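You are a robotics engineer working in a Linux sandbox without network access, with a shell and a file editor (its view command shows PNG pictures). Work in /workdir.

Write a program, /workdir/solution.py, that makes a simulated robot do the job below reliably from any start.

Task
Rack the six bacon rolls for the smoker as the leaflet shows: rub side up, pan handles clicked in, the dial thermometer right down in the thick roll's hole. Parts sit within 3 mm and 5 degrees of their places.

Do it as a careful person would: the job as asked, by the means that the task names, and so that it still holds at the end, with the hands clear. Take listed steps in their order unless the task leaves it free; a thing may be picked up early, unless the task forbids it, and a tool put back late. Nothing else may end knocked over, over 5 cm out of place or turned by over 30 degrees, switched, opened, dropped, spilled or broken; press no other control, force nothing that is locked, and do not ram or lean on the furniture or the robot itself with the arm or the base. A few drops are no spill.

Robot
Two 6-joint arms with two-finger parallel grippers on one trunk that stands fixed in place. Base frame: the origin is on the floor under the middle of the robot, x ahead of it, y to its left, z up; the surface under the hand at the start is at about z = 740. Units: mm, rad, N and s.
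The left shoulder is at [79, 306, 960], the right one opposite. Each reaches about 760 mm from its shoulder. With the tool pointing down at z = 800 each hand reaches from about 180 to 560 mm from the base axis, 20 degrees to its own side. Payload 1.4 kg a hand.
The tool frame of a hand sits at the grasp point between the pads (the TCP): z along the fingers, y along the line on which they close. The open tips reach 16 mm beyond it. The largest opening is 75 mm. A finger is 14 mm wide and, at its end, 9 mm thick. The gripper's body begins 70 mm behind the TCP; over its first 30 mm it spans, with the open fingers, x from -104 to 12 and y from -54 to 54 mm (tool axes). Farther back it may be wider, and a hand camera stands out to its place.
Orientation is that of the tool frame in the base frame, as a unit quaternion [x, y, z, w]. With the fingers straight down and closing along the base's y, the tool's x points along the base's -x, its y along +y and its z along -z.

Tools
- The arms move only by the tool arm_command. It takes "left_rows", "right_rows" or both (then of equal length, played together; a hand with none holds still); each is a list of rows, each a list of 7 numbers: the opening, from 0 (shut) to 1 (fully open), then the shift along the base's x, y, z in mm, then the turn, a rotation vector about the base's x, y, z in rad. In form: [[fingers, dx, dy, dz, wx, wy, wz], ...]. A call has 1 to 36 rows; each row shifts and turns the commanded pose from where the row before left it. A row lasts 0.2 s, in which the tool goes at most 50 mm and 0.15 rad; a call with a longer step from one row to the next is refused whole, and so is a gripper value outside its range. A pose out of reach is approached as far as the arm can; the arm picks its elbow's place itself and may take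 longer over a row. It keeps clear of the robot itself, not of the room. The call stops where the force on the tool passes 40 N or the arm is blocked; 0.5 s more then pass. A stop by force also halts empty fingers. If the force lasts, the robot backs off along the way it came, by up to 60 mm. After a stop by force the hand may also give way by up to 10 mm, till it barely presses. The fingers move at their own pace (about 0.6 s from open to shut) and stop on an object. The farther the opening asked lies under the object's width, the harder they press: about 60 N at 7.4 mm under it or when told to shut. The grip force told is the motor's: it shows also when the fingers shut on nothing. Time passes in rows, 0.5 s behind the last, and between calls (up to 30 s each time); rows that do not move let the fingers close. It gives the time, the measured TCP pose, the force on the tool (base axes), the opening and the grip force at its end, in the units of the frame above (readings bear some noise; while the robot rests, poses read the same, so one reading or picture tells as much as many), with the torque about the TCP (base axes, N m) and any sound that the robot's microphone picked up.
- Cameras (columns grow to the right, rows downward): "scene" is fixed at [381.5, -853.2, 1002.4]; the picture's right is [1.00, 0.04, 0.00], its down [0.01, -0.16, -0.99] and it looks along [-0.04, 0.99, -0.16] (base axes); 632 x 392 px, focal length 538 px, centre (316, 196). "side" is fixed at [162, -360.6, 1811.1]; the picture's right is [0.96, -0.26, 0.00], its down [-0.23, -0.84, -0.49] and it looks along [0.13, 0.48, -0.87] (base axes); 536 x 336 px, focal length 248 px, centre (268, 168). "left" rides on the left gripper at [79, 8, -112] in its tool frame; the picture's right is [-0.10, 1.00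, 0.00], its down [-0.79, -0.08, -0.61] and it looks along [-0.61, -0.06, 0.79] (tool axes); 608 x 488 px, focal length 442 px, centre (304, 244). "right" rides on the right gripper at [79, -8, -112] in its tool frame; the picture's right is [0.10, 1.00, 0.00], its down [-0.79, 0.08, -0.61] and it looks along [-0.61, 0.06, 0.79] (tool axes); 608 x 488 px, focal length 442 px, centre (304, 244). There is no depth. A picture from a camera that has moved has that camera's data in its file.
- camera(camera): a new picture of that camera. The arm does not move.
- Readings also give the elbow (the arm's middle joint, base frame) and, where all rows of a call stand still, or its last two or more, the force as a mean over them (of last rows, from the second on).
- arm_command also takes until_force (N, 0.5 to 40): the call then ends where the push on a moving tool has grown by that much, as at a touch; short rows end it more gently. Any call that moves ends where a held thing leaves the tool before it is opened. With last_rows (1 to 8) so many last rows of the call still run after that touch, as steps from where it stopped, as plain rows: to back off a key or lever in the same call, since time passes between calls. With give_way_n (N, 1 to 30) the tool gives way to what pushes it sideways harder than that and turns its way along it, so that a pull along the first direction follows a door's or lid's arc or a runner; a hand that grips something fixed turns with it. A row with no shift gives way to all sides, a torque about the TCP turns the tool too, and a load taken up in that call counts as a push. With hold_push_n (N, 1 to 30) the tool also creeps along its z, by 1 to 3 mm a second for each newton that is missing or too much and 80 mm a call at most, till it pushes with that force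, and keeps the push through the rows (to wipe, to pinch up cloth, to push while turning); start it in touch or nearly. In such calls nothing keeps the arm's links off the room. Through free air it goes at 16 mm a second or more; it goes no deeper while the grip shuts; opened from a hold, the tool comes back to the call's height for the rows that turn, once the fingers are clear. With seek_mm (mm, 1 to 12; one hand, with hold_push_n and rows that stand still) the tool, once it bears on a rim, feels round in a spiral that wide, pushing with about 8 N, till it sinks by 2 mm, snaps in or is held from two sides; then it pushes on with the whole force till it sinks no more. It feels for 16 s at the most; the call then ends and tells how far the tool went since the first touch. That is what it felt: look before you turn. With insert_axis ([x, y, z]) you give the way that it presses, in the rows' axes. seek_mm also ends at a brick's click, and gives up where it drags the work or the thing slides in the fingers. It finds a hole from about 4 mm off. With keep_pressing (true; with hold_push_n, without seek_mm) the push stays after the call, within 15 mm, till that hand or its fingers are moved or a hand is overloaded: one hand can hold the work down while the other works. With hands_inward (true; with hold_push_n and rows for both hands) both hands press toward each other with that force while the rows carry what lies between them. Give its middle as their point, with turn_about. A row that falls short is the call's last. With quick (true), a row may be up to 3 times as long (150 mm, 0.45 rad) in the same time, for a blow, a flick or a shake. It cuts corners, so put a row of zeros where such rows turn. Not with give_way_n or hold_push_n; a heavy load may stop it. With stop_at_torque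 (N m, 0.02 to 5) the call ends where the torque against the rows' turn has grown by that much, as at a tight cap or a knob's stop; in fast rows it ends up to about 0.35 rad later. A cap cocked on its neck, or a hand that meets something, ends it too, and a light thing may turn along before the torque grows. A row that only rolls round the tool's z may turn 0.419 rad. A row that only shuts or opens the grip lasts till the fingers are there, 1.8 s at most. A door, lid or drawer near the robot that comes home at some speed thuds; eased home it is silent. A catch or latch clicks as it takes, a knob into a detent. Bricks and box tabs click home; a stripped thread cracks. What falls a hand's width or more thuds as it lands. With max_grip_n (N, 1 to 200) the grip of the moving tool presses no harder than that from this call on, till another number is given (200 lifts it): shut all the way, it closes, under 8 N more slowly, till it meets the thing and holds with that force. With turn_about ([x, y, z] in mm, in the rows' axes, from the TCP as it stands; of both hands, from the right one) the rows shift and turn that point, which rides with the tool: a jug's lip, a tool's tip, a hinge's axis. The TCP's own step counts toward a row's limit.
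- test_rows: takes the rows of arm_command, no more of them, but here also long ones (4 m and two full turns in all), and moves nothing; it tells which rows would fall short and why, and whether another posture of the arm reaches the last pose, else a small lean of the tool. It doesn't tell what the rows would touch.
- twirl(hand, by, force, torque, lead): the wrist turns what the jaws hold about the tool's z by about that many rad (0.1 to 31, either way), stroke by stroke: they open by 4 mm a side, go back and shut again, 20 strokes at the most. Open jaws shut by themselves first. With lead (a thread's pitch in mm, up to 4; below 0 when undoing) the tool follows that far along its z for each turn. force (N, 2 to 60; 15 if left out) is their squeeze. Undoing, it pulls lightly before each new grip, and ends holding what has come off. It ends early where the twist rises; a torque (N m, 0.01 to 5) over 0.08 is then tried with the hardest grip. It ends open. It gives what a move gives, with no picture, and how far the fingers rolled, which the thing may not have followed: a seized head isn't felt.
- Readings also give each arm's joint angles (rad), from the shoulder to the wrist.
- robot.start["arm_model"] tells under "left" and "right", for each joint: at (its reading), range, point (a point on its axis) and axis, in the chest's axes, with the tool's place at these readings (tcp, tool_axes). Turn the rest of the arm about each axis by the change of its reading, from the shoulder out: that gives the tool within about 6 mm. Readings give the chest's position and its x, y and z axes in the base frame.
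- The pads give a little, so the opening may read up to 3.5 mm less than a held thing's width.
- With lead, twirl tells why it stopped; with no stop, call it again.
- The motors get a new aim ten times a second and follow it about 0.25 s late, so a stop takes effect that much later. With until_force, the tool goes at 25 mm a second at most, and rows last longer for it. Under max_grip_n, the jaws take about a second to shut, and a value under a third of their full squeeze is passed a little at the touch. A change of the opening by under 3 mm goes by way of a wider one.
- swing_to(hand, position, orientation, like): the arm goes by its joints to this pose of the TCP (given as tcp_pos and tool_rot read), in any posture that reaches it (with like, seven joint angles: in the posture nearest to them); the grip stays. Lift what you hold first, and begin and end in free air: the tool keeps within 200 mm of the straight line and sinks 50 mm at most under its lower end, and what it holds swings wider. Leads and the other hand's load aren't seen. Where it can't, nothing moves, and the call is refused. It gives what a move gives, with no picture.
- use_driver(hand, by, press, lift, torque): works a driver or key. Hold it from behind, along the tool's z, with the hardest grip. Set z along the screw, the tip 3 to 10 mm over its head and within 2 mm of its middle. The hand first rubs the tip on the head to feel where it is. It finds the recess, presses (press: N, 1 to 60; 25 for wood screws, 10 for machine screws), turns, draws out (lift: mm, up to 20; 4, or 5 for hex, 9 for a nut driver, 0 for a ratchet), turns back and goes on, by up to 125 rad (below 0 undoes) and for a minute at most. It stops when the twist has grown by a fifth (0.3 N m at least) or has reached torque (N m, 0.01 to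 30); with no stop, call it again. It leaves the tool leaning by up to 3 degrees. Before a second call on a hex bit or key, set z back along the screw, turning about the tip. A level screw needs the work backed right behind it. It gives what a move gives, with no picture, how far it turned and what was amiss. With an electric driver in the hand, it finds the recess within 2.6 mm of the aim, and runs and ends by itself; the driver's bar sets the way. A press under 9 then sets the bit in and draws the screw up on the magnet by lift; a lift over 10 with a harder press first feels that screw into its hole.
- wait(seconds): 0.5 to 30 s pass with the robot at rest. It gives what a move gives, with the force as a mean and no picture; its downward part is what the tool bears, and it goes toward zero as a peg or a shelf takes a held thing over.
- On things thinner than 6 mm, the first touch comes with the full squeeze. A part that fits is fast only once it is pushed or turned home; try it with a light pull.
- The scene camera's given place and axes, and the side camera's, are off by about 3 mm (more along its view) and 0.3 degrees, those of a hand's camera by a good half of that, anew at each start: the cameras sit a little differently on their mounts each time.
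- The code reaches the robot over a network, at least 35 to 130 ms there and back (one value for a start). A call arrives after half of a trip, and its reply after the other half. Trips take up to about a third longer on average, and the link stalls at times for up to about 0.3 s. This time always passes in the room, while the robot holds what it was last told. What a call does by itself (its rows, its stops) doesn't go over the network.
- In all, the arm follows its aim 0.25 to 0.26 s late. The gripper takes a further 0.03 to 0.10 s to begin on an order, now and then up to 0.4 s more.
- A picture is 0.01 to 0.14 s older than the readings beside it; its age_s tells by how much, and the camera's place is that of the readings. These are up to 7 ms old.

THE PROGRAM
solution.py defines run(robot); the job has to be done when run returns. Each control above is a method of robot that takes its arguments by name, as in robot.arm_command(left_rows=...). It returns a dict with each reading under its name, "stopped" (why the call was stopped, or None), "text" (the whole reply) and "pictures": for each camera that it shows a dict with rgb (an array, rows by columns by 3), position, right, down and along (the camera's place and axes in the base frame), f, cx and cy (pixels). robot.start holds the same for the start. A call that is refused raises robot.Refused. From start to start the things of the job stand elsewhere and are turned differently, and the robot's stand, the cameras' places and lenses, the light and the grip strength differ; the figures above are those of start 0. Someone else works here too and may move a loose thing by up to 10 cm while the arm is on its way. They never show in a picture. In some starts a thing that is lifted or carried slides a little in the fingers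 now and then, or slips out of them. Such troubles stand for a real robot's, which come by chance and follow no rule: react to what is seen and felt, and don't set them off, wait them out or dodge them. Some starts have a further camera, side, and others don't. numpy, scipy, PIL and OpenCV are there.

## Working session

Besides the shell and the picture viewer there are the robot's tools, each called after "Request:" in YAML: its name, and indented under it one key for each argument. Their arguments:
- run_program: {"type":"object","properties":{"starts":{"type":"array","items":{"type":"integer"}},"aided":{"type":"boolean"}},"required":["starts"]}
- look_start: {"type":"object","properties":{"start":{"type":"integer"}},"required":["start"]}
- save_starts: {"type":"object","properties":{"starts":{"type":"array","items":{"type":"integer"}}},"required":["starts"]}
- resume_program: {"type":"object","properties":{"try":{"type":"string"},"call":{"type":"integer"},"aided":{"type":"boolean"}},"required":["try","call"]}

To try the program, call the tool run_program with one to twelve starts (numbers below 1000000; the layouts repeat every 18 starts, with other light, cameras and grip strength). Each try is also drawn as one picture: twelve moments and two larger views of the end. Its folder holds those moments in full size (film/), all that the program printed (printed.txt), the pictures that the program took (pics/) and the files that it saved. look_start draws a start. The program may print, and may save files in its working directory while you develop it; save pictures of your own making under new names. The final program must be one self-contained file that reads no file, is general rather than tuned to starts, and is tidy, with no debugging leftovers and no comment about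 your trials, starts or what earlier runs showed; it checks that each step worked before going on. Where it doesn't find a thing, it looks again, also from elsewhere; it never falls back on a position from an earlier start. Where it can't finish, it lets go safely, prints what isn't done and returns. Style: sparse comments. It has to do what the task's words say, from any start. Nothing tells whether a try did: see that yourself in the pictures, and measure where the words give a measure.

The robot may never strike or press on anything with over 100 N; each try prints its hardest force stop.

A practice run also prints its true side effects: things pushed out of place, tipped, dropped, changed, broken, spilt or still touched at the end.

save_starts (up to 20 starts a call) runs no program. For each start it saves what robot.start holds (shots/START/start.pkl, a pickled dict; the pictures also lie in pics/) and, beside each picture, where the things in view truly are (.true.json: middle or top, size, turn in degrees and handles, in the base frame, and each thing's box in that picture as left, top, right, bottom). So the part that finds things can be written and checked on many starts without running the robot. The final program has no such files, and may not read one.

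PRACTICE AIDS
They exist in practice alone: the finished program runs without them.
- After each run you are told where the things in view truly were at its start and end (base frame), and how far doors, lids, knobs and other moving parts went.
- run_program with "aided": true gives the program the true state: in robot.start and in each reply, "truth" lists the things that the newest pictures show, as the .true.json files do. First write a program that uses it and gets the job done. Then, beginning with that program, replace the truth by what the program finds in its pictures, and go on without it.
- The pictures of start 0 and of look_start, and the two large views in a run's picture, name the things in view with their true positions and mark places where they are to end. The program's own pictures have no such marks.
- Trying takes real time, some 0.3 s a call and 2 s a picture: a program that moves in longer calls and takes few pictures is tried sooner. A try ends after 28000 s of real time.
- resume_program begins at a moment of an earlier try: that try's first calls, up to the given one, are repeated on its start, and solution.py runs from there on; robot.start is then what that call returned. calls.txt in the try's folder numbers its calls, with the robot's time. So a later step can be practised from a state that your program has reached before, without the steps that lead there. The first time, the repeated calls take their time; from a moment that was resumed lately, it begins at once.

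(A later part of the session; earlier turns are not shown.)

```bash
cd /workdir && cat src/g_job.py; cat dev/tail.py
```

```text
# ---------------------------------------------------------------- picking and placing

def kin(shape):
    return ROLLS if shape in ROLLS else (shape,)


class Worker(Hands):
    def locate(self, thing):
        """Looks at a thing from other sides, and searches for it if it is not there."""
        before, last = [], thing.pose
        for _ in range(2):
            if thing.lost or self.look_at(thing, before):
                break
        else:
            thing.lost = True
        if thing.lost:
            self.search(last[:3, 3], kin(thing.shape))

    def approach(self, hand, goal, *things):
        """Travels to goal() and makes sure that the things which it rests on are still there."""
        first = goal()
        self.travel(hand, first)
        seen = self.see(hand)
        found = any(seen.get(thing) for thing in things)
        if not found:
            self.locate(things[0])
        far, angle = gap(first, goal())
        if any(t.lost for t in self.world.things) and not self.world.held(hand):
            raise Mishap("something has moved")
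        if far > 20 or angle > .2:
            raise Mishap(f"the {things[0].shape.name} has moved")
        if not found:
            self.travel(hand, goal())
            self.see(hand)

    def watch(self, hand, thing):
        if self.see(hand).get(thing) is False:
            thing.lost = True
            raise Mishap(f"the {thing.shape.name} is gone")

    def pick(self, thing, hand, grasp, width):
        world, shape = self.world, thing.shape
        self.fingers[hand] = open_for(width, 14) / FULL_OPENING
        self.last_goal = hand, thing.pose @ grasp
        self.approach(hand, lambda: thing.pose @ grasp @ shift(z=-70), thing)
        for distance in (25, 0):
            self.settle(hand, thing.pose @ grasp @ shift(z=-distance), 2)
            self.watch(hand, thing)
        self.settle(hand, thing.pose @ grasp, 1.2)
        self.set_fingers(hand, 0, max_grip_n=shape.squeeze)
        if abs(self.width(hand) + 1.5 - width) > 3 + width / 6:
            self.set_fingers(hand, open_for(width, 14))
            thing.lost = True
            raise Mishap(f"missed the {shape.name}")
        up = thing.pose[:3, 2] if shape.plugs and thing.pose[2, 2] > .9 else np.array(UP)
        world.hand_over(thing, hand)
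        thing.width = self.width(hand)
        if self.move(hand, pose(p=lift(shape) * up) @ world.tool(hand), pace=6):
            raise Mishap(f"the {shape.name} is caught")
        A = adjoint(inv(world.in_tool(thing)))
        world.loosen(thing, A @ CLOSING @ A.T)
        self.see(hand)

    def tool_over(self, thing, place, height):
        return place.pose(height) @ inv(self.world.in_tool(thing))

    def off(self, thing, place):
        """How far the thing's feet are beside their place, and how far above it."""
        miss = apply(inv(place.anchor.pose) @ self.world.where(thing), place.feet(thing.shape))
        miss -= apply(place.offset, place.feet(thing.shape))
        return norm(miss[:, :2]).max(), miss[:, 2].mean()

    def line_up(self, thing, place, height, tolerance):
        for _ in range(3):
            feet = apply(self.world.in_tool(thing), place.feet(thing.shape))
            self.settle(thing.holder, self.tool_over(thing, place, height), .8 * tolerance, feet)
            self.watch(thing.holder, place.anchor)
            aside, above = self.off(thing, place)
            if aside < tolerance and abs(above - height) < 2.5:
                return

    def lower(self, thing, place, height):
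        """Goes down without correcting for what stops it. Gives the height that it got to."""
        self.move(thing.holder, self.tool_over(thing, place, height), pace=3, touching=True)
        return self.off(thing, place)[1]

    def lay(self, thing, place):
        """Brings a thing to just over its place, so that it drags nothing; True if it is there."""
        self.line_up(thing, place, thing.shape.depth + 4 if thing.shape is RACK else 9, 2.5)
        self.line_up(thing, place, 2, 1.2 if place.final else 2.5)
        return self.off(thing, place)[1] < 6

    def plug(self, thing, place):
        """Pushes a thing's pins right down into their holes; True if that worked."""
        depth = thing.shape.depth
        for _ in range(3):
            self.line_up(thing, place, depth + 4, 1)
            self.sounds.clear()
            if self.lower(thing, place, depth - 8) < depth - 3.5:
                for push in (-5, -9, -13):
                    down = self.lower(thing, place, push) < 1.5
                    if self.clicked() if thing.shape is HANDLE else down:
                        return True
            self.move(thing.holder, self.tool_over(thing, place, depth + 8), pace=4)
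            self.world.loosen(thing, self.world.slack(thing, 1))
            self.see(thing.holder)
        return False

    def clicked(self):
        return self.sounds[-1:] == ["snap"]

    def put(self, thing, place, *landmarks):
        world, shape, hand = self.world, thing.shape, thing.holder
        world.loosen(thing, world.slack(thing, .15))
        self.last_goal = hand, self.tool_over(thing, place, 0)
        self.approach(hand, lambda: self.tool_over(thing, place, shape.depth + 30), place.anchor,
                      *landmarks)
        if not (self.plug if shape.plugs and place.offset[2, 2] > .9 else self.lay)(thing, place):
            raise Mishap(f"the {shape.name} does not go down")
        self.let_go(hand)
        if place.final and not shape.plugs:
            world.rests(thing, place.anchor, place.offset[2, 3])

    def let_go(self, hand):
        thing, tool = self.world.held(hand), self.world.tool(hand)
        self.world.hand_over(thing, None)
        self.set_fingers(hand, max(self.width(hand) + 9, 36))
        self.move(hand, tool @ shift(z=-60), pace=8)
        self.world.loosen(thing, self.world.slack(thing, .7))
        if not self.see(hand).get(thing):
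            self.locate(thing)

    def back_off(self):
        if self.last_goal:
            self.world.sore[self.last_goal[0]].append(self.last_goal[1])
        self.last_goal = None
        for hand in SIDE.keys() - self.parked:
            tool = self.world.tool(hand)
            if tool[2, 3] < TABLE + 150:
                with suppress(Mishap):
                    away = shift(z=40) @ tool if self.world.held(hand) else tool @ shift(z=-50)
                    self.move(hand, away, pace=8)


# ---------------------------------------------------------------- the job

@dataclass(eq=False)
class Slot:
    name: str
    shape: Shape
    offset: np.ndarray          # in the pan, or for the thermometer in the thick roll
    on: "Slot" = None


ROW = 60.4
FAR_RACK = Slot("far rack", RACK, shift(ROW, 0, PAN_FLOOR))
NEAR_RACK = Slot("near rack", RACK, shift(-ROW, 0, PAN_FLOOR))
THICK_ROLL = Slot("thick roll", THICK, shift(-ROW, 0, 41), NEAR_RACK)
STEPS = [[FAR_RACK, NEAR_RACK],
         [Slot("far right roll", SLIM, shift(ROW, -78, 36), FAR_RACK),
          Slot("far middle roll", SLIM, shift(ROW, 0, 36), FAR_RACK),
          Slot("far left roll", SLIM, shift(ROW, 78, 36), FAR_RACK),
          Slot("near right roll", SLIM, shift(-ROW, -78, 36), NEAR_RACK),
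          Slot("near left roll", SLIM, shift(-ROW, 78, 36), NEAR_RACK)],
         [THICK_ROLL],
         [Slot("thermometer", THERMOMETER, shift(z=HOLE_TOP + 81 - THERMOMETER.depth), THICK_ROLL)],
         [Slot("left handle", HANDLE, shift(0, 139, 8)),
          Slot("right handle", HANDLE, shift(0, -139, 8))]]
SLOTS = sum(STEPS, [])


class Job(Worker):
    def __init__(self, robot):
        super().__init__(robot)
        self.done, self.tries = {}, Counter()

    @property
    def pan(self):
        return self.world.all(PAN)[0]

    def survey(self):
        world = self.world
        for hand in SIDE:
            self.park(hand)
        self.search(np.array([420, 0]), [PAN])
        self.face_pan()
        # The leaflet leans back behind the pan.
        world.fences.append((np.array([[100, 0, 150, 100, 380, 150, 0]], float),
                             shift(*self.pan.pose[:2, 3], TABLE) @ shift(200) @ ry(.45)))
        for hand, wanted in (("left", (ROLLS, [THERMOMETER], [MEAT_BOARD])),
                             ("right", ([RACK], [HANDLE], [RACK_BOARD]))):
            before, matched = [], 0
            while matched < 2 and len(before) < 8:
                matched += bool(self.look_at(self.pan, before, [PAN], hands=[hand]))
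            self.search(self.pan.pose[:2, 3] + (0, 330 * SIDE[hand]), *wanted)

    def face_pan(self):
        if self.pan.pose[0, 0] < 0:
            self.world.reframe(self.pan, rz(np.pi))

    def find_lost(self):
        """Searches for what has been moved. What was in the pan has gone along with it."""
        world, pan = self.world, self.pan
        if pan.lost or any(t.lost for t in self.done.values()):
            old = pan.pose
            self.locate(pan)
            self.face_pan()
            if gap(old, pan.pose)[0] > 8:
                for thing in self.done.values():
                    if thing.lost or self.miss(thing, self.slot_of(thing)) > 2:
                        world.reset(thing, pan.pose @ inv(old) @ thing.pose, world.slack(thing, 3))
        for thing in world.things:
            if thing.lost:
                self.locate(thing)
        self.face_pan()

    def slot_of(self, thing):
        return next(slot for slot in self.done if self.done[slot] is thing)

    def targets(self, slot, final=True):
        if slot.shape is THERMOMETER:
            roll, = self.world.all(THICK)
            return [Place(roll, slot.offset @ M, final) for M in rz(degrees(0, 345, 15))]
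        offset = slot.offset
        if slot.on in self.done:
            # A roll goes halfway between its place in the pan and its place on the rack.
            rack = inv(self.pan.pose) @ self.done[slot.on].pose
            cradle = rack @ (0, offset[1, 3] * np.sign(rack[1, 1]), 0, 1)
            offset = shift(*np.clip(cradle - offset[:, 3], -4, 4)[:2] / 2) @ offset
        return [Place(self.pan, offset @ M, final) for M in HEADINGS[:1 + slot.shape.two_way]]

    def spare_places(self, thing, slot):
        """Where a thing can be set down, to be taken anew or by the other hand."""
        world, shape = self.world, thing.shape
        places = [place for other in SLOTS if shape.two_way and other.shape is shape
                  and other is not slot and other not in self.done
                  for place in self.targets(other, final=False)]
        for board in world.all(RACK_BOARD if shape.two_way else MEAT_BOARD):
            if shape is HANDLE:
                other, = (t.pose[:3, 3] for t in world.all(HANDLE) if t is not thing)
                places += [Place(board, M)
                           for M in chain(pose(p=HANDLE_BLOCKS - (0, 0, 22)), QUARTERS[1::2])
                           if norm(other - (board.pose @ M)[:3, 3]) > 60]
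            elif shape is THERMOMETER:
                places += free_places(world, thing, board, chain(LYING, rz(degrees(0, 330, 30))))
            else:
                places += free_places(world, thing, board)
        return places

    def righting_places(self, thing):
        """Places at which a roll is more upright; from a small tilt it rolls back by itself."""
        places = [place for board in self.world.all(MEAT_BOARD) for place in
                  free_places(self.world, thing, board, rx(degrees(-120, 120, 15)), drop=6)]
        for place in places:
            place.cost = 60 * max(np.arccos(place.offset[2, 2]) - .45, 0)
        return places

    def plan(self, thing, slot, choose):
        """The next move towards a slot, or with None to anywhere out of the way."""
        world = self.world
        if slot is None:
            return choose(Plan(world, thing, self.spare_places(thing, slot), leeway=1))
        if thing.shape in ROLLS and world.where(thing)[2, 2] < .7:
            return choose(Plan(world, thing, self.righting_places(thing)))
        choice = choose(Plan(world, thing, self.targets(slot)))
        if choice[0] > 2 * STEP_COST:
            choice = choose(Plan(world, thing, self.targets(slot), self.spare_places(thing, slot)))
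        if choice[0] == np.inf:
            choice = choose(Plan(world, thing, self.targets(slot), self.spare_places(thing, slot), 1))
        return choice

    def miss(self, thing, slot):
        """How far a thing is off a slot, as a share of what is allowed."""
        places, M = self.targets(slot), self.world.where(thing)
        if slot.shape.plugs:
            aside, above = min(self.off(thing, place) for place in places)
            return max(aside / 7, abs(above) / 3.5)
        far, angle = gap(np.array([place.pose() for place in places]), M)
        return np.maximum(far / 3, angle / np.radians(5)).min()

    def in_place(self, thing, slot, limit):
        """Whether a thing sits well enough; in doubt, it is looked at from other sides."""
        limit, before = min(limit + .05 * self.tries[slot], 1.15), []
        while limit < self.miss(thing, slot) < 2 and len(before) < 2:
            if self.look_at(thing, before) is None:
                break
        return self.miss(thing, slot) < limit

    def take_one(self, things, slot):
        """Picks up the thing that is the easiest to bring to the slot."""
        if len(things) > 1:
            things.sort(key=lambda t: Plan(self.world, t, self.targets(slot)).pick()[0])
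        for thing in things:
            cost, *how = self.plan(thing, slot, Plan.pick)
            if cost < np.inf:
                return self.pick(thing, *how)
        raise Stuck(f"found no way to take the {things[0].shape.name}")

    def set_down(self, thing, slot):
        cost, place = self.plan(thing, slot, Plan.put)
        if cost == np.inf:
            cost, place = self.plan(thing, None, Plan.put)
        if cost == np.inf:
            raise Stuck(f"found no place for the {thing.shape.name}")
        landmarks = [t for t in self.world.things
                     if t is not thing and not t.lost and place.anchor.shape is not THICK
                     and (t in self.done.values()) == (place.anchor is self.pan)]
        self.put(thing, place, *landmarks)
        if place.final:
            if self.in_place(thing, slot, .7) and (thing.shape is not HANDLE or self.clicked()):
                self.done[slot] = thing
            else:
                raise Mishap("it does not sit right")

    def work_on(self, slot):
        world = self.world
        self.find_lost()
        on_top = [s for s in SLOTS if s in self.done and s.on and slot in (s.on, s.on.on)]
        if not any(t.holder for t in world.things):
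            if on_top:
                self.take_one([self.done.pop(on_top[-1])], None)
            else:
                loose = [t for t in world.all(slot.shape) if t not in self.done.values()]
                in_pan = [t for t in loose if abs((inv(self.pan.pose) @ t.pose)[:2, 3]).max() < 160]
                self.take_one(in_pan or loose, slot)
        thing, = (t for t in world.things if t.holder)
        self.set_down(thing, slot if thing.shape is slot.shape else None)

    def inspect(self, step):
        """Looks over the work so far from both sides, and reopens the slots that are not right."""
        before = []
        for thing in self.done.values():
            self.world.loosen(thing, self.world.slack(thing, .4))
        for hand in SIDE:
            self.look_at(self.pan, before, hands=[hand])
        self.find_lost()
        for slot, thing in list(self.done.items()):
            if not self.in_place(thing, slot, .75 if slot in step else .95):
                print(f"{slot.name}: it is out of place")
                del self.done[slot]

    def finish(self):
        for step in STEPS:
            slots, checked = SLOTS[:SLOTS.index(step[-1]) + 1], False
            while (slot := next((s for s in slots if s not in self.done), None)) or not checked:
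                if self.tries[slot] >= 14:
                    raise Stuck("too many tries")
                try:
                    self.work_on(slot) if slot else self.inspect(step)
                    checked = not slot
                except Mishap as mishap:
                    print(f"{slot.name if slot else 'check'}: {mishap}")
                    self.back_off()
                self.tries[slot] += 1

    def leave(self):
        """Sets down whatever is held, and takes the hands away."""
        for hand in SIDE:
            with suppress(Mishap, Stuck):
                if self.world.held(hand):
                    self.set_down(self.world.held(hand), None)
            with suppress(Mishap, Stuck):
                if self.world.held(hand):
                    self.command(hand, np.tile((0, 0, -8, 0, 0, 0), (36, 1)), until_force=12)
                    self.let_go(hand)
        self.back_off()
        for hand in SIDE:
            with suppress(Mishap):
                self.park(hand)


def run(robot):
    job = Job(robot)
    try:
        job.survey()
        job.finish()
    except (Stuck, Mishap) as why:
        print(f"Stopped: {why}. Not done:", ", ".join(s.name for s in SLOTS if s not in job.done))
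    job.leave()


# ================================================================ development only
import pickle, time, traceback
np.set_printoptions(precision=1, suppress=True, linewidth=200)
NAMES = {'pan': 'blue drip pan', 'rack': 'wire cradle rack', 'slim roll': 'slim bacon roll', 'thick roll': 'thick bacon roll', 'thermometer': 'dial meat thermometer', 'handle': 'red pan handle', 'rack board': 'rack board', 'meat board': 'white meat board'}
MID = {'pan': 15, 'rack': 13.5, 'thermometer': -40.5, 'handle': 41, 'rack board': 18, 'meat board': 40}
LOG = dict(calls=[], sees=[]); MATCHES = []
def note(*a): print(*a, file=open('notes.txt', 'a'))
def snapshot(w):
    return dict(error={h: e.copy() for h, e in w.error.items()}, P=w.P.astype('f4'), joints=dict(w.joints), fences=list(w.fences), things=[(t.shape.name, t.pose.copy(), t.holder, t.lost) for t in w.things], extra=[(t.bias, t.eye, t.width) for t in w.things])
def short(t, w): return f"{t.shape.name.replace(' roll','').replace(' board','B').replace('mometer','')}{w.all(t.shape).index(t) if t.shape.count > 1 else ''}"
class Tap:
    def __init__(s, robot): s.r = robot; s.n = 0; s.start = robot.start; s.Refused = robot.Refused; s.truth = None
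    def __getattr__(s, name):
        def call(**kw):
            r = getattr(s.r, name)(**kw); s.n += 1
            if name == 'camera': s.truth = r.get('truth'); s.data = r['pictures'][kw['camera']]
            else:
                LOG['calls'].append((s.n, name, kw, {k: v for k, v in r.items() if k not in ('pictures', 'truth')}))
                ex = [l for l in r['text'].split('\n') if not l.startswith(('left_', 'right_', 'chest', 'time', 'left joints', 'right joints', 'stops so far'))]
                h = 'left' if 'left_rows' in kw else 'right'
                if ex: note(f'   #{s.n}', ' | '.join(ex)[:260], 'F', r[h + '_ft_force'])
            return r
        return call
_match = match
def match(picture, shape, guess, *a):
    m = _match(picture, shape, guess, *a); MATCHES.append((shape.name, guess, m and (m.pose, m.quality, m.share))); return m
_see = Hands.see
def see(self, hand, *wanted):
    w = self.world; pre = snapshot(w); MATCHES.clear(); t0 = time.process_time(); seen = _see(self, hand, *wanted); tap = self.robot
    LOG['sees'].append(dict(n=tap.n, hand=hand, mount=self.mount[hand], pre=pre, post=snapshot(w), width=self.width(hand), truth=tap.truth, matches=list(MATCHES), wanted=[[s.name for s in ss] for ss in wanted], data={k: v for k, v in tap.data.items() if k != 'rgb'}))
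    out = []; pan = w.all(PAN); tp = [t for t in tap.truth or [] if t['name'] == NAMES['pan']]
    if tp: tap.pan = shift(*tp[0]['centre'][:2], TABLE) @ rz(np.radians(tp[0]['yaw'] + 90))
    for t, ok in seen.items():
        M = inv(w.camera(hand)) @ w.where(t); ms = [m[2] for m in MATCHES if m[0] == t.shape.name and m[2] and norm(m[2][0][:3, 3] - M[:3, 3]) < 30]
        s = short(t, w) + ('' if ok else '!!') + (f' {max(m[1] for m in ms):.2f}/{ms[-1][2]:.1f}' + '*' * min(len(ms) - 1, 2) if ms else '')
        tr = [u for u in tap.truth or [] if u['name'] == NAMES[t.shape.name]]
        if tr and pan and 'pan' in tap.__dict__ and t.shape is not PAN:
            G = tap.pan @ inv(pan[0].pose)
            if G[0, 0] < 0: G = tap.pan @ rz(np.pi) @ inv(pan[0].pose)
            W = G @ w.where(t) @ shift(z=MID.get(t.shape.name, 0)); u = min(tr, key=lambda u: norm(u['centre'] - W[:3, 3])); e = W[:3, 3] - u['centre']
            per = 180 if t.shape.name in ('rack', 'handle') else 360
            ey = 0 if t.shape is THERMOMETER else (np.degrees(np.arctan2(W[1, 0], W[0, 0])) - u['yaw'] - 90 + per / 2) % per - per / 2
            et = np.degrees(np.arccos(min(W[2, 2], 1))) - u['tilt']
            if abs(e).max() > 1.3 or abs(ey) > 1.5 or abs(et) > 2.5 or t.holder: s += f' ({e[0]:.1f},{e[1]:.1f},{e[2]:.1f};{ey:.0f},{et:.0f})'
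        out.append(s)
    note(f' #{tap.n} {hand[0]} {time.process_time() - t0:.1f}s', ', '.join(out)); return seen
Hands.see = see
def vd(M): v = untwist(M); return np.r_[v[:3], np.degrees(v[3:])]
def traced(name, say):
    f = getattr(Job, name)
    def g(self, *a, **k):
        note(name.upper(), say(self, *a, **k)); return f(self, *a, **k)
    setattr(Job, name, g)
traced('work_on', lambda s, slot, *a: slot.name)
traced('locate', lambda s, t: short(t, s.world))
traced('inspect', lambda s, step: step[0].name)
traced('back_off', lambda s: '')
traced('pick', lambda s, t, h, g, w: f'{short(t, s.world)} {h} w={w:.0f} at {t.pose[:3, 3]} z={(t.pose @ g)[:3, 2].round(2).tolist()} y={(t.pose @ g)[:3, 1].round(2).tolist()}')
traced('put', lambda s, t, p, *a: f'{short(t, s.world)} w={s.width(t.holder)} final={p.final} at {p.pose()[:3, 3]} z={(p.pose() @ inv(s.world.in_tool(t)))[:3, 2].round(2).tolist()} intool {s.world.in_tool(t)[:3, 3]}')
_put = Job.put
def put(self, t, p, *a):
    self.robot.cur = (t, p, self)
    try: return _put(self, t, p, *a)
    finally: self.robot.cur = None; note('  => off', vd(inv(p.pose()) @ self.world.where(t)))
Job.put = put
_move = Hands.move
def move(self, hand, tool, *a, **k):
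    r = _move(self, hand, tool, *a, **k); cur = self.robot.__dict__.get('cur')
    if cur and cur[0].holder: note(f'     m#{self.robot.n}', vd(inv(cur[1].pose()) @ self.world.where(cur[0])), 'F', self.reply[hand + '_ft_force'])
    return r
Hands.move = move
_run = run
def Mishap_init(s, *a): note('MISHAP', *a); Exception.__init__(s, *a)
Mishap.__init__ = Mishap_init
def run(robot):
    try: _run(Tap(robot))
    except Exception: print(traceback.format_exc())
    pickle.dump(LOG, open('log.pkl', 'wb'))
```

```bash
cd /workdir && python dev/build.py dev/tail.py && wc solution.py && cat dev/build.py dev/seg.sh dev/track.py dev/replay.py
```

```text
 1942 11163 93834 solution.py
import sys,glob
def source(parts=None):
    s=''.join(open(f).read() for f in sorted(glob.glob('/workdir/src/*.py')))
    return s.replace('@@ROLL@@',open('/workdir/dev/roll.txt').read().strip())
if __name__=='__main__':
    s=source(); open('/workdir/dev/main.py','w').write(s)
    open('/workdir/solution.py','w').write(s+''.join(open(f).read() for f in sys.argv[1:]))
#!/bin/bash
# seg.sh RUN FROM TO [width]: notes between call numbers
awk -v a=$2 -v b=$3 '{ if (match($0,/#[0-9]+/)) n=substr($0,RSTART+1,RLENGTH-1)+0; if (n>=a && n<=b) print }' /workdir/runs/$1*/notes.txt | sed 's/ [0-9.]*s / /; s/  */ /g; s/\.0\b//g' | cut -c1-${4:-170}
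"""true offsets of the things in the pan, whenever they change while not held"""
import sys; sys.path.insert(0,'/workdir/dev')
from replay import *
def offs(truth,pan):
    o={}
    for t in truth:
        for sl in SLOTS:
            if NAMES[sl.shape.name]!=t['name'] or sl.shape is THERMOMETER: continue
            e=np.array(t['centre'])-pan-sl.offset[:3,3]-(0,0,MID.get(sl.shape.name,0))
            if norm(e[:2])<25 and abs(e[2])<1.6:
                per=180 if sl.shape.two_way else 360; o[sl.name]=(round(e[0],1),round(e[1],1),(t['yaw']+90+per/2)%per-per/2,t['tilt'])
    return o
if __name__=='__main__':
  for r in sys.argv[1:]:
    L=pickle.load(open(rundir(r)+'/log.pkl','rb')); last={}; out=[]
    for s in L['sees']:
        for t in s['truth'] or []:
            if t['name']==NAMES['pan']: pan=np.r_[t['centre'][:2],740]
        if 'pan' not in dir(): continue
        held=[h for n,M,h,l in s['post']['things'] if h]
        for k,v in offs(s['truth'],pan).items():
            if k not in last or abs(np.subtract(v,last[k])).max()>1.1:
                out.append(f"#{s['n']} {''.join(w[0] for w in k.split())}({v[0]:.0f},{v[1]:.0f};{v[2]:.0f}"+(f"/{v[3]}" if v[3]>2 else '')+")"); last[k]=v
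    print(r,' '.join(out))
import sys,pickle,glob,os,time; sys.path.insert(0,'/workdir/dev')
import build; open(f'/workdir/tmp/_m{os.getpid()}','w').write(build.source()); os.replace(f'/workdir/tmp/_m{os.getpid()}','/workdir/dev/main.py')
import main; from main import *
from util import mont,draw,vecd
np.set_printoptions(precision=2,suppress=True,linewidth=200)
SH={s.name:s for s in (PAN,RACK_BOARD,MEAT_BOARD,RACK,HANDLE,THERMOMETER,SLIM,THICK)}
NAMES = {'pan': 'blue drip pan', 'rack': 'wire cradle rack', 'slim roll': 'slim bacon roll', 'thick roll': 'thick bacon roll', 'thermometer': 'dial meat thermometer', 'handle': 'red pan handle', 'rack board': 'rack board', 'meat board': 'white meat board'}
MID = {'pan': 15, 'rack': 13.5, 'thermometer': -40.5, 'handle': 41, 'rack board': 18, 'meat board': 40}
def rundir(r): return glob.glob(f'/workdir/runs/{r}*')[0]
def load(r):
    d=rundir(r); L=pickle.load(open(d+'/log.pkl','rb'))
    for s,f in zip(L['sees'],sorted(f for f in glob.glob(d+'/pics/*.png') if '/000_' not in f)): s['file']=f
    return L
def restore(s):
    if 'extra' not in s:
        n=len(s['things']); i=np.r_[np.arange(54),(54+12*np.arange(n)[:,None]+np.arange(6)).ravel()]; P=np.eye(54+12*n); P[np.ix_(i,i)]=s['P']; s=dict(s,P=P,extra=[(np.zeros(6),0,0)]*n)
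    w=World(); w.error={h:e.copy() for h,e in s['error'].items()}; w.P=s['P'].astype(float); w.joints=dict(s['joints']); w.fences=list(s['fences'])
    w.things=[Thing(SH[n],M.copy(),*(54+12*i+np.arange(12).reshape(2,6)),*s['extra'][i][:2],holder=h,lost=l) for i,(n,M,h,l) in enumerate(s['things'])]; return w
def data(s): return dict(s['data'],rgb=np.ascontiguousarray(cv2.imread(s['file'])[...,::-1]))
def pic(s): return Picture(data(s),s['hand'],s['width'])
def readq(s):
    d=s['data']; u,_,v=np.linalg.svd(np.c_[d['right'],d['down'],d['along']]); return backward(s['hand'],pose(u@v,d['position'])@inv(s.get('mount',CAMERA[s['hand']])))
NOB=(np.zeros((0,4,4)),np.zeros((0,3)))
def paint(im,p,shape,M,blockers=NOB,col=(0,255,0),sc=1):
    v=View(p,shape,M,blockers,6)
    if v.empty: return
    X=apply(M,v.edges[:,:3]); uv=p.project(X); al=unit(p.project(apply(M,v.edges[:,:3]+v.edges[:,3:6]*.1))-uv); n=al[:,::-1]*(1,-1); w=v.edges[:,15]*p.f/X[:,2]
    for k in range(len(uv)):
        for s in ((-1,1) if w[k]>0 else (0,)): draw(im,np.array([uv[k]+s*w[k]*n[k]+u*al[k]*1.5 for u in (-1,1)]),col,sc)
def overlay(s,w=None,sc=1):
    w=w or restore(s['post']); p=pic(s); im=cv2.imread(s['file']); im=cv2.resize(im,None,fx=sc,fy=sc,interpolation=cv2.INTER_CUBIC)
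    for t in w.things:
        M=w.in_camera(t,s['hand'])[0]
        if not t.lost and p.shows(apply(M,t.shape.hull)).any(): paint(im,p,t.shape,M,w.blockers(s['hand'],t),(0,255,255) if t.holder else (0,255,0),sc)
    return im
def byn(L,n): return next(s for s in L['sees'] if s['n']==n)
if __name__=='__main__':
    ims=[];lab=[];sc=float(os.environ.get('SC',.8)); raw=os.environ.get('RAW')
    for a in sys.argv[1:]:
        r,ns=a.split(':'); L=load(r)
        for n in ns.split(','): s=byn(L,int(n)); ims.append(cv2.imread(s['file'])[:410] if raw else overlay(s)[:410]); lab.append(r+':'+n)
    mont(ims,min(len(ims),int(os.environ.get('C',3))),sc=sc,labels=lab)
```

Request:
run_program:
  starts: [1,2,4,5,6,8]
  aided: true

```text
start 1: the program ran to its end; ended at 500 s after 330 calls; force stops 0; side effects: none; picture: runs/024_start1/film.png
truly, at the start (base frame, mm): blue drip pan middle [415.0, 42.0, 755.0], turned -90.0 degrees; wire cradle rack middle [327.0, -275.0, 763.0], turned -90.0 degrees; wire cradle rack middle [465.0, -274.0, 763.0], turned -90.0 degrees; slim bacon roll middle [295.0, 459.0, 768.0], turned -79.0 degrees; slim bacon roll middle [328.0, 342.0, 768.0], turned -93.0 degrees; slim bacon roll middle [331.0, 260.0, 768.0], turned -89.0 degrees; slim bacon roll middle [465.0, 260.0, 768.0], turned -92.0 degrees; slim bacon roll middle [467.0, 339.0, 768.0], turned -87.0 degrees; thick bacon roll middle [488.0, 501.0, 767.0], turned -64.0 degrees; dial meat thermometer middle [565.0, 252.0, 798.0], turned -90.0 degrees; red pan handle middle [561.0, -198.0, 795.0], turned 0.0 degrees; red pan handle middle [562.0, -348.0, 795.0], turned 0.0 degrees; white meat board middle [430.0, 342.0, 780.0], turned -90.0 degrees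; rack board middle [425.0, -274.0, 758.0], turned -90.0 degrees
truly, at the end (base frame, mm): blue drip pan middle [415.0, 42.0, 755.0], turned -90.0 degrees; wire cradle rack middle [354.0, 42.0, 757.0], turned -90.0 degrees; wire cradle rack middle [475.0, 40.0, 757.0], turned -90.0 degrees; slim bacon roll middle [475.0, 120.0, 776.0], turned -89.0 degrees; slim bacon roll middle [475.0, 42.0, 776.0], turned -90.0 degrees; slim bacon roll middle [353.0, -36.0, 776.0], turned -90.0 degrees; slim bacon roll middle [354.0, 121.0, 776.0], turned -90.0 degrees; slim bacon roll middle [474.0, -36.0, 776.0], turned -90.0 degrees; thick bacon roll middle [355.0, 41.0, 781.0], turned -90.0 degrees; dial meat thermometer middle [354.0, 42.0, 810.0], turned -28.0 degrees; red pan handle middle [415.0, -97.0, 789.0], turned 90.0 degrees; red pan handle middle [415.0, 181.0, 789.0], turned 90.0 degrees; white meat board middle [430.0, 342.0, 780.0], turned -90.0 degrees; rack board middle [425.0, -274.0, 758.0], turned -90.0 degrees
truly, parts that move: brown takeout box right inner wall turns from 90 (shut) to 0 (open) degrees: 0 at the start, 0 to 0 on the way, 0 at the end; brown takeout box front wall turns from 90 (shut) to 0 (open) degrees: 0 at the start, 0 to 0 on the way, 0 at the end; brown takeout box right front ear turns from 90 (shut) to 0 (open) degrees: -0 at the start, -0 to -0 on the way, -0 at the end
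far rack: it does not sit right
near right roll: the slim roll is gone

start 2: the program ran to its end; ended at 555 s after 341 calls; force stops 0; side effects: none; picture: runs/024_start2/film.png
truly, at the start (base frame, mm): blue drip pan middle [365.0, 42.0, 755.0], turned -90.0 degrees; wire cradle rack middle [278.0, -297.0, 763.0], turned -90.0 degrees; wire cradle rack middle [416.0, -296.0, 763.0], turned -90.0 degrees; slim bacon roll middle [265.0, 459.0, 768.0], turned -144.0 degrees; slim bacon roll middle [280.0, 342.0, 768.0], turned -93.0 degrees; slim bacon roll middle [283.0, 260.0, 768.0], turned -89.0 degrees; slim bacon roll middle [417.0, 261.0, 768.0], turned -92.0 degrees; slim bacon roll middle [419.0, 340.0, 768.0], turned -87.0 degrees; thick bacon roll middle [463.0, 483.0, 770.0], turned -174.0 degrees; dial meat thermometer middle [517.0, 253.0, 798.0], turned -90.0 degrees; red pan handle middle [512.0, -220.0, 795.0], turned 0.0 degrees; red pan handle middle [513.0, -370.0, 795.0], turned 0.0 degrees; rack board middle [376.0, -296.0, 758.0], turned -90.0 degrees; white meat board middle [382.0, 343.0, 780.0], turned -90.0 degrees
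truly, at the end (base frame, mm): blue drip pan middle [365.0, 42.0, 755.0], turned -90.0 degrees; wire cradle rack middle [426.0, 42.0, 757.0], turned -90.0 degrees; wire cradle rack middle [305.0, 43.0, 757.0], turned -90.0 degrees; slim bacon roll middle [425.0, 42.0, 776.0], turned -90.0 degrees; slim bacon roll middle [425.0, 120.0, 776.0], turned -90.0 degrees; slim bacon roll middle [426.0, -36.0, 776.0], turned -90.0 degrees; slim bacon roll middle [306.0, 121.0, 776.0], turned -90.0 degrees; slim bacon roll middle [305.0, -35.0, 776.0], turned -90.0 degrees; thick bacon roll middle [306.0, 43.0, 781.0], turned -90.0 degrees; dial meat thermometer middle [305.0, 44.0, 810.0], turned 43.0 degrees; red pan handle middle [365.0, -97.0, 789.0], turned 90.0 degrees; red pan handle middle [365.0, 181.0, 789.0], turned 90.0 degrees; white meat board middle [382.0, 343.0, 780.0], turned -90.0 degrees; rack board middle [376.0, -296.0, 758.0], turned -90.0 degrees
truly, parts that move: brown takeout box right front ear turns from 90 (shut) to 0 (open) degrees: -0 at the start, -0 to -0 on the way, -0 at the end; brown takeout box front wall turns from 90 (shut) to 0 (open) degrees: 0 at the start, 0 to 0 on the way, 0 at the end
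far middle roll: it does not sit right

start 4: the program ran to its end; ended at 526 s after 322 calls; force stops 0; side effects: none; picture: runs/024_start4/film.png
truly, at the start (base frame, mm): blue drip pan middle [365.0, 42.0, 755.0], turned -90.0 degrees; wire cradle rack middle [279.0, -311.0, 763.0], turned -89.0 degrees; wire cradle rack middle [417.0, -308.0, 763.0], turned -89.0 degrees; slim bacon roll middle [285.0, 416.0, 768.0], turned -70.0 degrees; slim bacon roll middle [276.0, 342.0, 768.0], turned -92.0 degrees; slim bacon roll middle [281.0, 260.0, 768.0], turned -88.0 degrees; slim bacon roll middle [415.0, 262.0, 768.0], turned -91.0 degrees; slim bacon roll middle [415.0, 341.0, 768.0], turned -86.0 degrees; thick bacon roll middle [417.0, 424.0, 773.0], turned -90.0 degrees; dial meat thermometer middle [515.0, 256.0, 798.0], turned -89.0 degrees; red pan handle middle [511.0, -230.0, 795.0], turned 1.0 degrees; red pan handle middle [515.0, -380.0, 795.0], turned 1.0 degrees; rack board middle [377.0, -309.0, 758.0], turned -89.0 degrees; white meat board middle [378.0, 344.0, 780.0], turned -89.0 degrees
truly, at the end (base frame, mm): blue drip pan middle [365.0, 42.0, 755.0], turned -90.0 degrees; wire cradle rack middle [306.0, 42.0, 757.0], turned -90.0 degrees; wire cradle rack middle [427.0, 43.0, 757.0], turned -90.0 degrees; slim bacon roll middle [426.0, 44.0, 776.0], turned -90.0 degrees; slim bacon roll middle [306.0, -35.0, 776.0], turned -90.0 degrees; slim bacon roll middle [425.0, -34.0, 776.0], turned -89.0 degrees; slim bacon roll middle [305.0, 120.0, 776.0], turned -90.0 degrees; slim bacon roll middle [426.0, 122.0, 776.0], turned -90.0 degrees; thick bacon roll middle [306.0, 42.0, 781.0], turned -90.0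 degrees; dial meat thermometer middle [305.0, 43.0, 810.0], turned -44.0 degrees; red pan handle middle [365.0, -97.0, 789.0], turned 90.0 degrees; red pan handle middle [365.0, 181.0, 789.0], turned 90.0 degrees; white meat board middle [378.0, 344.0, 780.0], turned -89.0 degrees; rack board middle [377.0, -309.0, 758.0], turned -89.0 degrees
far rack: the rack has moved
near rack: the rack has moved

start 5: the program ran to its end; ended at 897 s after 546 calls; force stops 1, the hardest at 52 N; side effects: none; picture: runs/024_start5/film.png
truly, at the start (base frame, mm): blue drip pan middle [365.0, -58.0, 755.0], turned -90.0 degrees; wire cradle rack middle [279.0, -406.0, 763.0], turned -88.0 degrees; wire cradle rack middle [416.0, -401.0, 763.0], turned -88.0 degrees; slim bacon roll middle [298.0, 426.0, 764.0], turned -43.0 degrees; slim bacon roll middle [306.0, 281.0, 768.0], turned -93.0 degrees; slim bacon roll middle [308.0, 199.0, 768.0], turned -89.0 degrees; slim bacon roll middle [442.0, 198.0, 768.0], turned -92.0 degrees; slim bacon roll middle [445.0, 277.0, 768.0], turned -87.0 degrees; thick bacon roll middle [493.0, 426.0, 769.0], turned 125.0 degrees; dial meat thermometer middle [542.0, 189.0, 798.0], turned -90.0 degrees; red pan handle middle [510.0, -323.0, 795.0], turned 2.0 degrees; red pan handle middle [515.0, -473.0, 795.0], turned 2.0 degrees; rack board middle [376.0, -403.0, 758.0], turned -88.0 degrees; white meat board middle [408.0, 280.0, 780.0], turned -90.0 degrees
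truly, at the end (base frame, mm): blue drip pan middle [365.0, -59.0, 755.0], turned -90.0 degrees; wire cradle rack middle [426.0, -60.0, 757.0], turned 90.0 degrees; wire cradle rack middle [305.0, -59.0, 757.0], turned 90.0 degrees; slim bacon roll middle [304.0, -137.0, 776.0], turned -90.0 degrees; slim bacon roll middle [426.0, -59.0, 776.0], turned -90.0 degrees; slim bacon roll middle [426.0, 19.0, 776.0], turned -90.0 degrees; slim bacon roll middle [305.0, 20.0, 776.0], turned -90.0 degrees; slim bacon roll middle [426.0, -137.0, 776.0], turned -89.0 degrees; thick bacon roll middle [307.0, -59.0, 781.0], turned -90.0 degrees; dial meat thermometer middle [306.0, -59.0, 810.0], turned -94.0 degrees; red pan handle middle [365.0, 80.0, 789.0], turned -90.0 degrees; red pan handle middle [365.0, -198.0, 789.0], turned 90.0 degrees; rack board middle [376.0, -403.0, 758.0], turned -88.0 degrees; white meat board middle [408.0, 280.0, 780.0], turned -90.0 degrees
truly, parts that move: brown takeout box right front ear turns from 90 (shut) to 0 (open) degrees: -0 at the start, -0 to -0 on the way, -0 at the end; brown takeout box right inner wall turns from 90 (shut) to 0 (open) degrees: 0 at the start, 0 to 0 on the way, 0 at the end; brown takeout box front wall turns from 90 (shut) to 0 (open) degrees: 0 at the start, 0 to 0 on the way, 0 at the end; brown takeout box left front ear turns from 90 (shut) to 0 (open) degrees: -0 at the start, -0 to -0 on the way, -0 at the end; brown takeout box left inner wall turns from 90 (shut) to 0 (open) degrees: 0 at the start, 0 to 0 on the way, 0 at the end; brown takeout box left outer wall turns from 90 (shut) to 0 (open) degrees: 0 at the start, 0 to 0 on the way, 0 at the end
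near rack: the rack is gone
near right roll: it does not sit right
near right roll: the hand met something
near left roll: the slim roll has moved
near rack: it is out of place
near left roll: the arm met something
near left roll: the arm met something

start 6: the program ran to its end; ended at 458 s after 275 calls; force stops 0; side effects: none; picture: runs/024_start6/film.png
truly, at the start (base frame, mm): blue drip pan middle [415.0, 92.0, 755.0], turned -90.0 degrees; wire cradle rack middle [319.0, -214.0, 763.0], turned -94.0 degrees; wire cradle rack middle [457.0, -223.0, 763.0], turned -94.0 degrees; slim bacon roll middle [330.0, 492.0, 768.0], turned -91.0 degrees; slim bacon roll middle [324.0, 410.0, 768.0], turned -96.0 degrees; slim bacon roll middle [323.0, 328.0, 768.0], turned -92.0 degrees; slim bacon roll middle [457.0, 322.0, 768.0], turned -95.0 degrees; slim bacon roll middle [463.0, 401.0, 768.0], turned -90.0 degrees; thick bacon roll middle [518.0, 523.0, 773.0], turned -4.0 degrees; dial meat thermometer middle [557.0, 310.0, 798.0], turned -93.0 degrees; red pan handle middle [558.0, -154.0, 795.0], turned -4.0 degrees; red pan handle middle [548.0, -304.0, 795.0], turned -4.0 degrees; white meat board middle [426.0, 406.0, 780.0], turned -93.0 degrees; rack board middle [417.0, -220.0, 758.0], turned -94.0 degrees
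truly, at the end (base frame, mm): blue drip pan middle [415.0, 92.0, 755.0], turned -90.0 degrees; wire cradle rack middle [475.0, 92.0, 757.0], turned -90.0 degrees; wire cradle rack middle [353.0, 93.0, 757.0], turned -90.0 degrees; slim bacon roll middle [475.0, 170.0, 776.0], turned -90.0 degrees; slim bacon roll middle [475.0, 92.0, 776.0], turned -90.0 degrees; slim bacon roll middle [354.0, 15.0, 776.0], turned -90.0 degrees; slim bacon roll middle [475.0, 14.0, 776.0], turned -90.0 degrees; slim bacon roll middle [354.0, 170.0, 776.0], turned -90.0 degrees; thick bacon roll middle [356.0, 93.0, 781.0], turned -90.0 degrees; dial meat thermometer middle [357.0, 92.0, 810.0], turned -137.0 degrees; red pan handle middle [415.0, -47.0, 789.0], turned 90.0 degrees; red pan handle middle [415.0, 231.0, 789.0], turned 90.0 degrees; white meat board middle [426.0, 406.0, 780.0], turned -93.0 degrees; rack board middle [417.0, -220.0, 758.0], turned -94.0 degrees

start 8: the program ran to its end; ended at 509 s after 292 calls; force stops 0; side effects: none; picture: runs/024_start8/film.png
truly, at the start (base frame, mm): blue drip pan middle [465.0, -8.0, 755.0], turned -90.0 degrees; wire cradle rack middle [367.0, -349.0, 763.0], turned -88.0 degrees; wire cradle rack middle [504.0, -344.0, 763.0], turned -88.0 degrees; slim bacon roll middle [349.0, 398.0, 768.0], turned -94.0 degrees; slim bacon roll middle [355.0, 301.0, 768.0], turned -93.0 degrees; slim bacon roll middle [358.0, 219.0, 768.0], turned -89.0 degrees; slim bacon roll middle [492.0, 218.0, 768.0], turned -92.0 degrees; slim bacon roll middle [494.0, 297.0, 768.0], turned -87.0 degrees; thick bacon roll middle [538.0, 448.0, 769.0], turned -31.0 degrees; dial meat thermometer middle [592.0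, 210.0, 798.0], turned -90.0 degrees; red pan handle middle [598.0, -267.0, 795.0], turned 2.0 degrees; red pan handle middle [603.0, -416.0, 795.0], turned 2.0 degrees; white meat board middle [457.0, 300.0, 780.0], turned -90.0 degrees
truly, at the end (base frame, mm): blue drip pan middle [465.0, -8.0, 755.0], turned -90.0 degrees; wire cradle rack middle [404.0, -7.0, 757.0], turned 90.0 degrees; wire cradle rack middle [524.0, -7.0, 757.0], turned 90.0 degrees; slim bacon roll middle [523.0, 72.0, 776.0], turned -90.0 degrees; slim bacon roll middle [525.0, -86.0, 776.0], turned -90.0 degrees; slim bacon roll middle [404.0, -85.0, 776.0], turned -90.0 degrees; slim bacon roll middle [526.0, -8.0, 776.0], turned -90.0 degrees; slim bacon roll middle [405.0, 71.0, 776.0], turned -90.0 degrees; thick bacon roll middle [539.0, 447.0, 769.0], turned -29.0 degrees; dial meat thermometer middle [592.0, 210.0, 798.0], turned -90.0 degrees; red pan handle middle [598.0, -267.0, 795.0], turned 2.0 degrees; red pan handle middle [603.0, -416.0, 795.0], turned 2.0 degrees; rack board middle [464.0, -346.0, 758.0], turned -88.0 degrees; white meat board middle [457.0, 300.0, 780.0], turned -90.0 degrees; smoker lid middle [61.0, 799.0, 872.0], turned to -0.0 degrees (shut 0.0, open 102.0)
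truly, parts that move: smoker lid turns from 0 (shut) to 102 (open) degrees: -0 at the start, -0 to -0 on the way, -0 at the end; brown takeout box right inner wall turns from 90 (shut) to 0 (open) degrees: 0 at the start, 0 to 0 on the way, 0 at the end
near rack: the rack slipped out
far right roll: the hand does not get there
far right roll: the hand does not get there
far right roll: the hand does not get there
far right roll: the hand does not get there
thick roll: the arm met something
thick roll: the thick roll slipped out
Stopped: not found: thick roll. Not done: thick roll, thermometer, left handle, right handle
```

```bash
cd /workdir && grep -n "MISHAP" runs/024_start8/notes.txt; grep -n "WORK_ON" runs/024_start8/notes.txt | head -40; tail -60 runs/024_start8/notes.txt | cut -c1-230
```

```text
39:MISHAP the rack slipped out
78:MISHAP the hand does not get there
87:MISHAP the hand does not get there
96:MISHAP the hand does not get there
105:MISHAP the hand does not get there
201:MISHAP the arm met something
206:MISHAP the thick roll slipped out
12:WORK_ON far rack
33:WORK_ON near rack
41:WORK_ON near rack
71:WORK_ON far right roll
80:WORK_ON far right roll
89:WORK_ON far right roll
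98:WORK_ON far right roll
108:WORK_ON far right roll
126:WORK_ON far middle roll
144:WORK_ON far left roll
160:WORK_ON near right roll
174:WORK_ON near left roll
193:WORK_ON thick roll
204:WORK_ON thick roll
209:WORK_ON thick roll
     m#203 [-1.   0.1  8.9  0.3  0.   0.1] F [-2.3, 2.3, -0.6]
 #204 l 0.4s pan 0.88/0.1, slim4 0.94/1.0 (0.0,0.4,0.5;-0,-2), rack1 0.90/0.2
     m#205 [ 0.2 -0.   2.5 -0.1 -0.   0.1] F [2.7, -2.1, -1.1]
 #206 l 0.3s pan 0.85/0.2, slim4 0.93/1.0 (0.2,0.1,1.9;0,-3), rack1 0.90/0.2
 #209 l 0.6s pan 0.95/0.2, slim1 0.79/0.3, slim3 0.86/0.8, slim4 0.93/0.9 (0.1,0.3,1.7;0,1), rack0 0.88/0.2, rack1 0.90/0.4, handle1 0.78/0.3
  => off [ 0.7  0.4  0.2 -0.6 -0.1  0.2]
WORK_ON near left roll
PICK slim0 left w=43 at [491.7 306.8 768.2] z=[0.01, -0.14, -0.99] y=[-0.06, 0.99, -0.14]
 #211 l 0.4s pan 0.99/0.0, slim0 0.93/0.8, thick 0.85/0.5 (-0.5,1.3,0.4;1,0), meatB 0.99/0.3
 #213 l 0.2s slim0 0.94/1.0
 #216 l 0.2s slim0 0.94/1.0
 #219 l 0.2s slim0 0.95/1.0 (0.4,0.2,1.2;-0,0)
PUT slim0 w=41.9 final=True at [402.7  79.9 776.2] z=[-0.0, -0.13, -0.99] intool [-0.3 -1.8  9. ]
 #221 l 0.4s pan 0.95/0.2, slim0 0.92/1.0 (1.0,0.3,0.7;-0,-1), slim3 0.88/0.6, slim4 0.84/0.2, rack1 0.91/0.3
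     m#222 [ 0.8  0.5 10.  -0.  -0.2  0. ] F [1.5, -1.2, -2.2]
 #223 l 0.4s pan 0.88/0.2, slim0 0.93/1.0 (0.5,-0.6,1.3;0,-1), slim3 0.85/0.5, rack1 0.88/0.3
     m#224 [ 0.5 -0.9  1.5  0.1  0.1 -0.1] F [-1.6, 1.5, -0.5]
     m#225 [-0.7  1.4  1.1  0.2  0.2 -0.1] F [-1.8, 0.2, -0.3]
     m#226 [-0.3  0.5  1.4 -0.2 -0.3  0.2] F [2.1, 0.2, -1.3]
 #227 l 0.2s pan 0.88/0.1, slim0 0.93/1.0 (0.8,0.4,1.1;0,-1), rack1 0.87/0.3
 #230 l 0.4s pan 0.96/0.2, slim0 0.92/0.9, slim1 0.90/0.9, slim3 0.88/0.6, slim4 0.78/0.3, rack0 0.92/0.2, rack1 0.93/0.4
  => off [ 1.2  0.3  0.1 -0.2 -0.4  0. ]
INSPECT far right roll
 #232 l 0.5s pan 0.86/0.6, slim0 0.88/0.7, slim1 0.92/0.7, slim2 0.88/1.0, meatB 0.98/0.3, slim3 0.88/0.7, slim4 0.83/1.0, rack0 0.94/0.3, rack1 0.94/0.5, handle0 0.87/0.3
 #235 r 0.4s pan 0.95/0.3, slim0 0.80/0.7, slim1 0.81/1.0, slim2 0.84/0.7, meatB 0.99/0.2, slim3 0.89/1.0, slim4 0.89/0.6, rack0 0.92/0.3, rack1 0.98/0.5
WORK_ON thick roll
PICK thick left w=55 at [534.2 458.6 769.2] z=[0.13, 0.21, -0.97] y=[-0.87, 0.49, -0.01]
 #238 l 0.2s thick 0.89/0.8 (-0.8,1.4,0.4;1,-0)
 #240 l 0.1s thick 0.87/1.0 (-0.9,1.5,0.5;1,-0)
 #242 l 0.1s thick 0.84/1.0 (-0.9,1.5,0.5;1,-0)
 #246 l 0.2s thick 0.82/1.0 (0.9,0.6,0.9;1,-0)
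PUT thick w=53.8 final=True at [405.    1.2 781.2] z=[0.38, 0.01, -0.93] intool [-1.1 -1.8  7.4]
   #247 stopped in row 7 (left hand): the held thing left the tool; the commanded pose is now the measured one F [-1.1, -0.2, 0.6]
MISHAP the arm met something
  => off [118.3 414.1 107.2  -4.7   4.9  55. ]
BACK_OFF 
WORK_ON thick roll
PUT thick w=34.2 final=True at [405.    1.2 781.2] z=[0.38, 0.01, -0.93] intool [-1.1 -1.8  7.4]
MISHAP the thick roll slipped out
  => off [-0.  -1.2 41.3 -0.   0.1  0.1]
BACK_OFF 
WORK_ON thick roll
LOCATE thick
 #251 l 1.7s pan 0.90/0.6, slim0 0.88/1.0, slim1 0.87/1.0**, slim2 0.87/1.0, slim4 0.81/0.9, rack0 0.91/0.3, rack1 0.97/0.5
 #254 r 1.2s pan 0.90/0.6, slim0 0.82/0.8, slim1 0.80/0.6, slim2 0.83/1.0, slim3 0.87/0.9, slim4 0.85/1.0, rack0 0.93/0.3, rack1 0.97/0.6, handle1 0.96/0.4
 #257 l 3.7s pan 0.92/0.6, meatB 0.90/0.5, slim3 0.85/0.6, slim4 0.85/1.0*, rack1 0.96/0.3, rackB 0.93/0.4, handle1 0.85/0.9
 #260 r 1.7s pan 0.94/0.4, slim0 0.85/0.3, slim1 0.86/1.0, slim2 0.90/1.0, ther 0.92/0.2, meatB 0.99/0.2, slim3 0.91/1.0**, rack0 0.85/0.4, handle1 0.86/0.4
 #263 l 1.1s pan 0.91/0.4, slim0 0.80/0.2, slim1 0.86/1.0**, slim2 0.86/1.0**, ther 0.89/0.6, meatB 0.98/0.5, slim3 0.82/0.3, rack0 0.95/0.1
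 #266 r 0.8s pan 0.89/0.3, slim0 0.82/1.0**, slim1 0.75/0.3, slim4 0.83/1.0, rack1 0.96/0.4, rackB 0.99/0.3, handle1 0.88/0.4
 #269 l 2.6s pan 0.94/0.3, slim2 0.82/1.0, slim3 0.83/1.0**, slim4 0.79/1.0, rack0 0.86/0.2, rack1 0.98/0.3, rackB 0.99/0.2
 #271 l 0.2s ther 0.99/0.5, meatB 0.99/0.6
 #274 r 1.0s pan 0.92/0.5, slim0 0.80/1.0, slim1 0.82/1.0, slim2 0.84/1.0**, meatB 0.97/0.5, rack0 0.97/0.3, rack1 0.98/0.4
 #276 r 1.4s pan 0.90/0.7, slim0 0.86/1.0**, meatB 0.99/0.3, slim3 0.88/0.8*, slim4 0.88/0.9, rack0 0.97/0.1, rack1 0.96/0.2, rackB 0.99/0.2, handle1 0.80/0.4
 #278 r 1.2s pan 0.87/0.2, slim1 0.83/1.0**, slim2 0.82/1.0, ther 0.89/0.3, meatB 0.93/0.3, slim3 0.83/1.0, slim4 0.82/0.5, rack0 0.94/0.2, rack1 0.99/0.2, handle1 0.89/0.7
 #280 r 0.6s handle0 0.81/0.4, rackB 0.94/0.4, handle1 0.87/0.4
 #283 l 5.1s ther 0.92/0.8, meatB 0.96/0.7
 #286 r 3.5s pan 0.94/0.2, slim2 0.92/0.4, slim3 0.91/0.7**, rack0 0.91/0.1, rackB 0.98/0.3, handle1 0.89/0.9
 #288 r 2.5s pan 0.95/0.1, slim0 0.88/0.5, slim4 0.87/1.0**, rack1 0.98/0.2, handle0 0.95/0.5, rackB 0.93/0.5, handle1 0.87/0.8
 #290 r 1.4s pan 0.93/0.3, slim3 0.88/1.0, slim4 0.89/0.6, rack0 0.92/0.2, rack1 0.98/0.1, rackB 0.97/0.4, handle1 0.93/0.3
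BACK_OFF 
```

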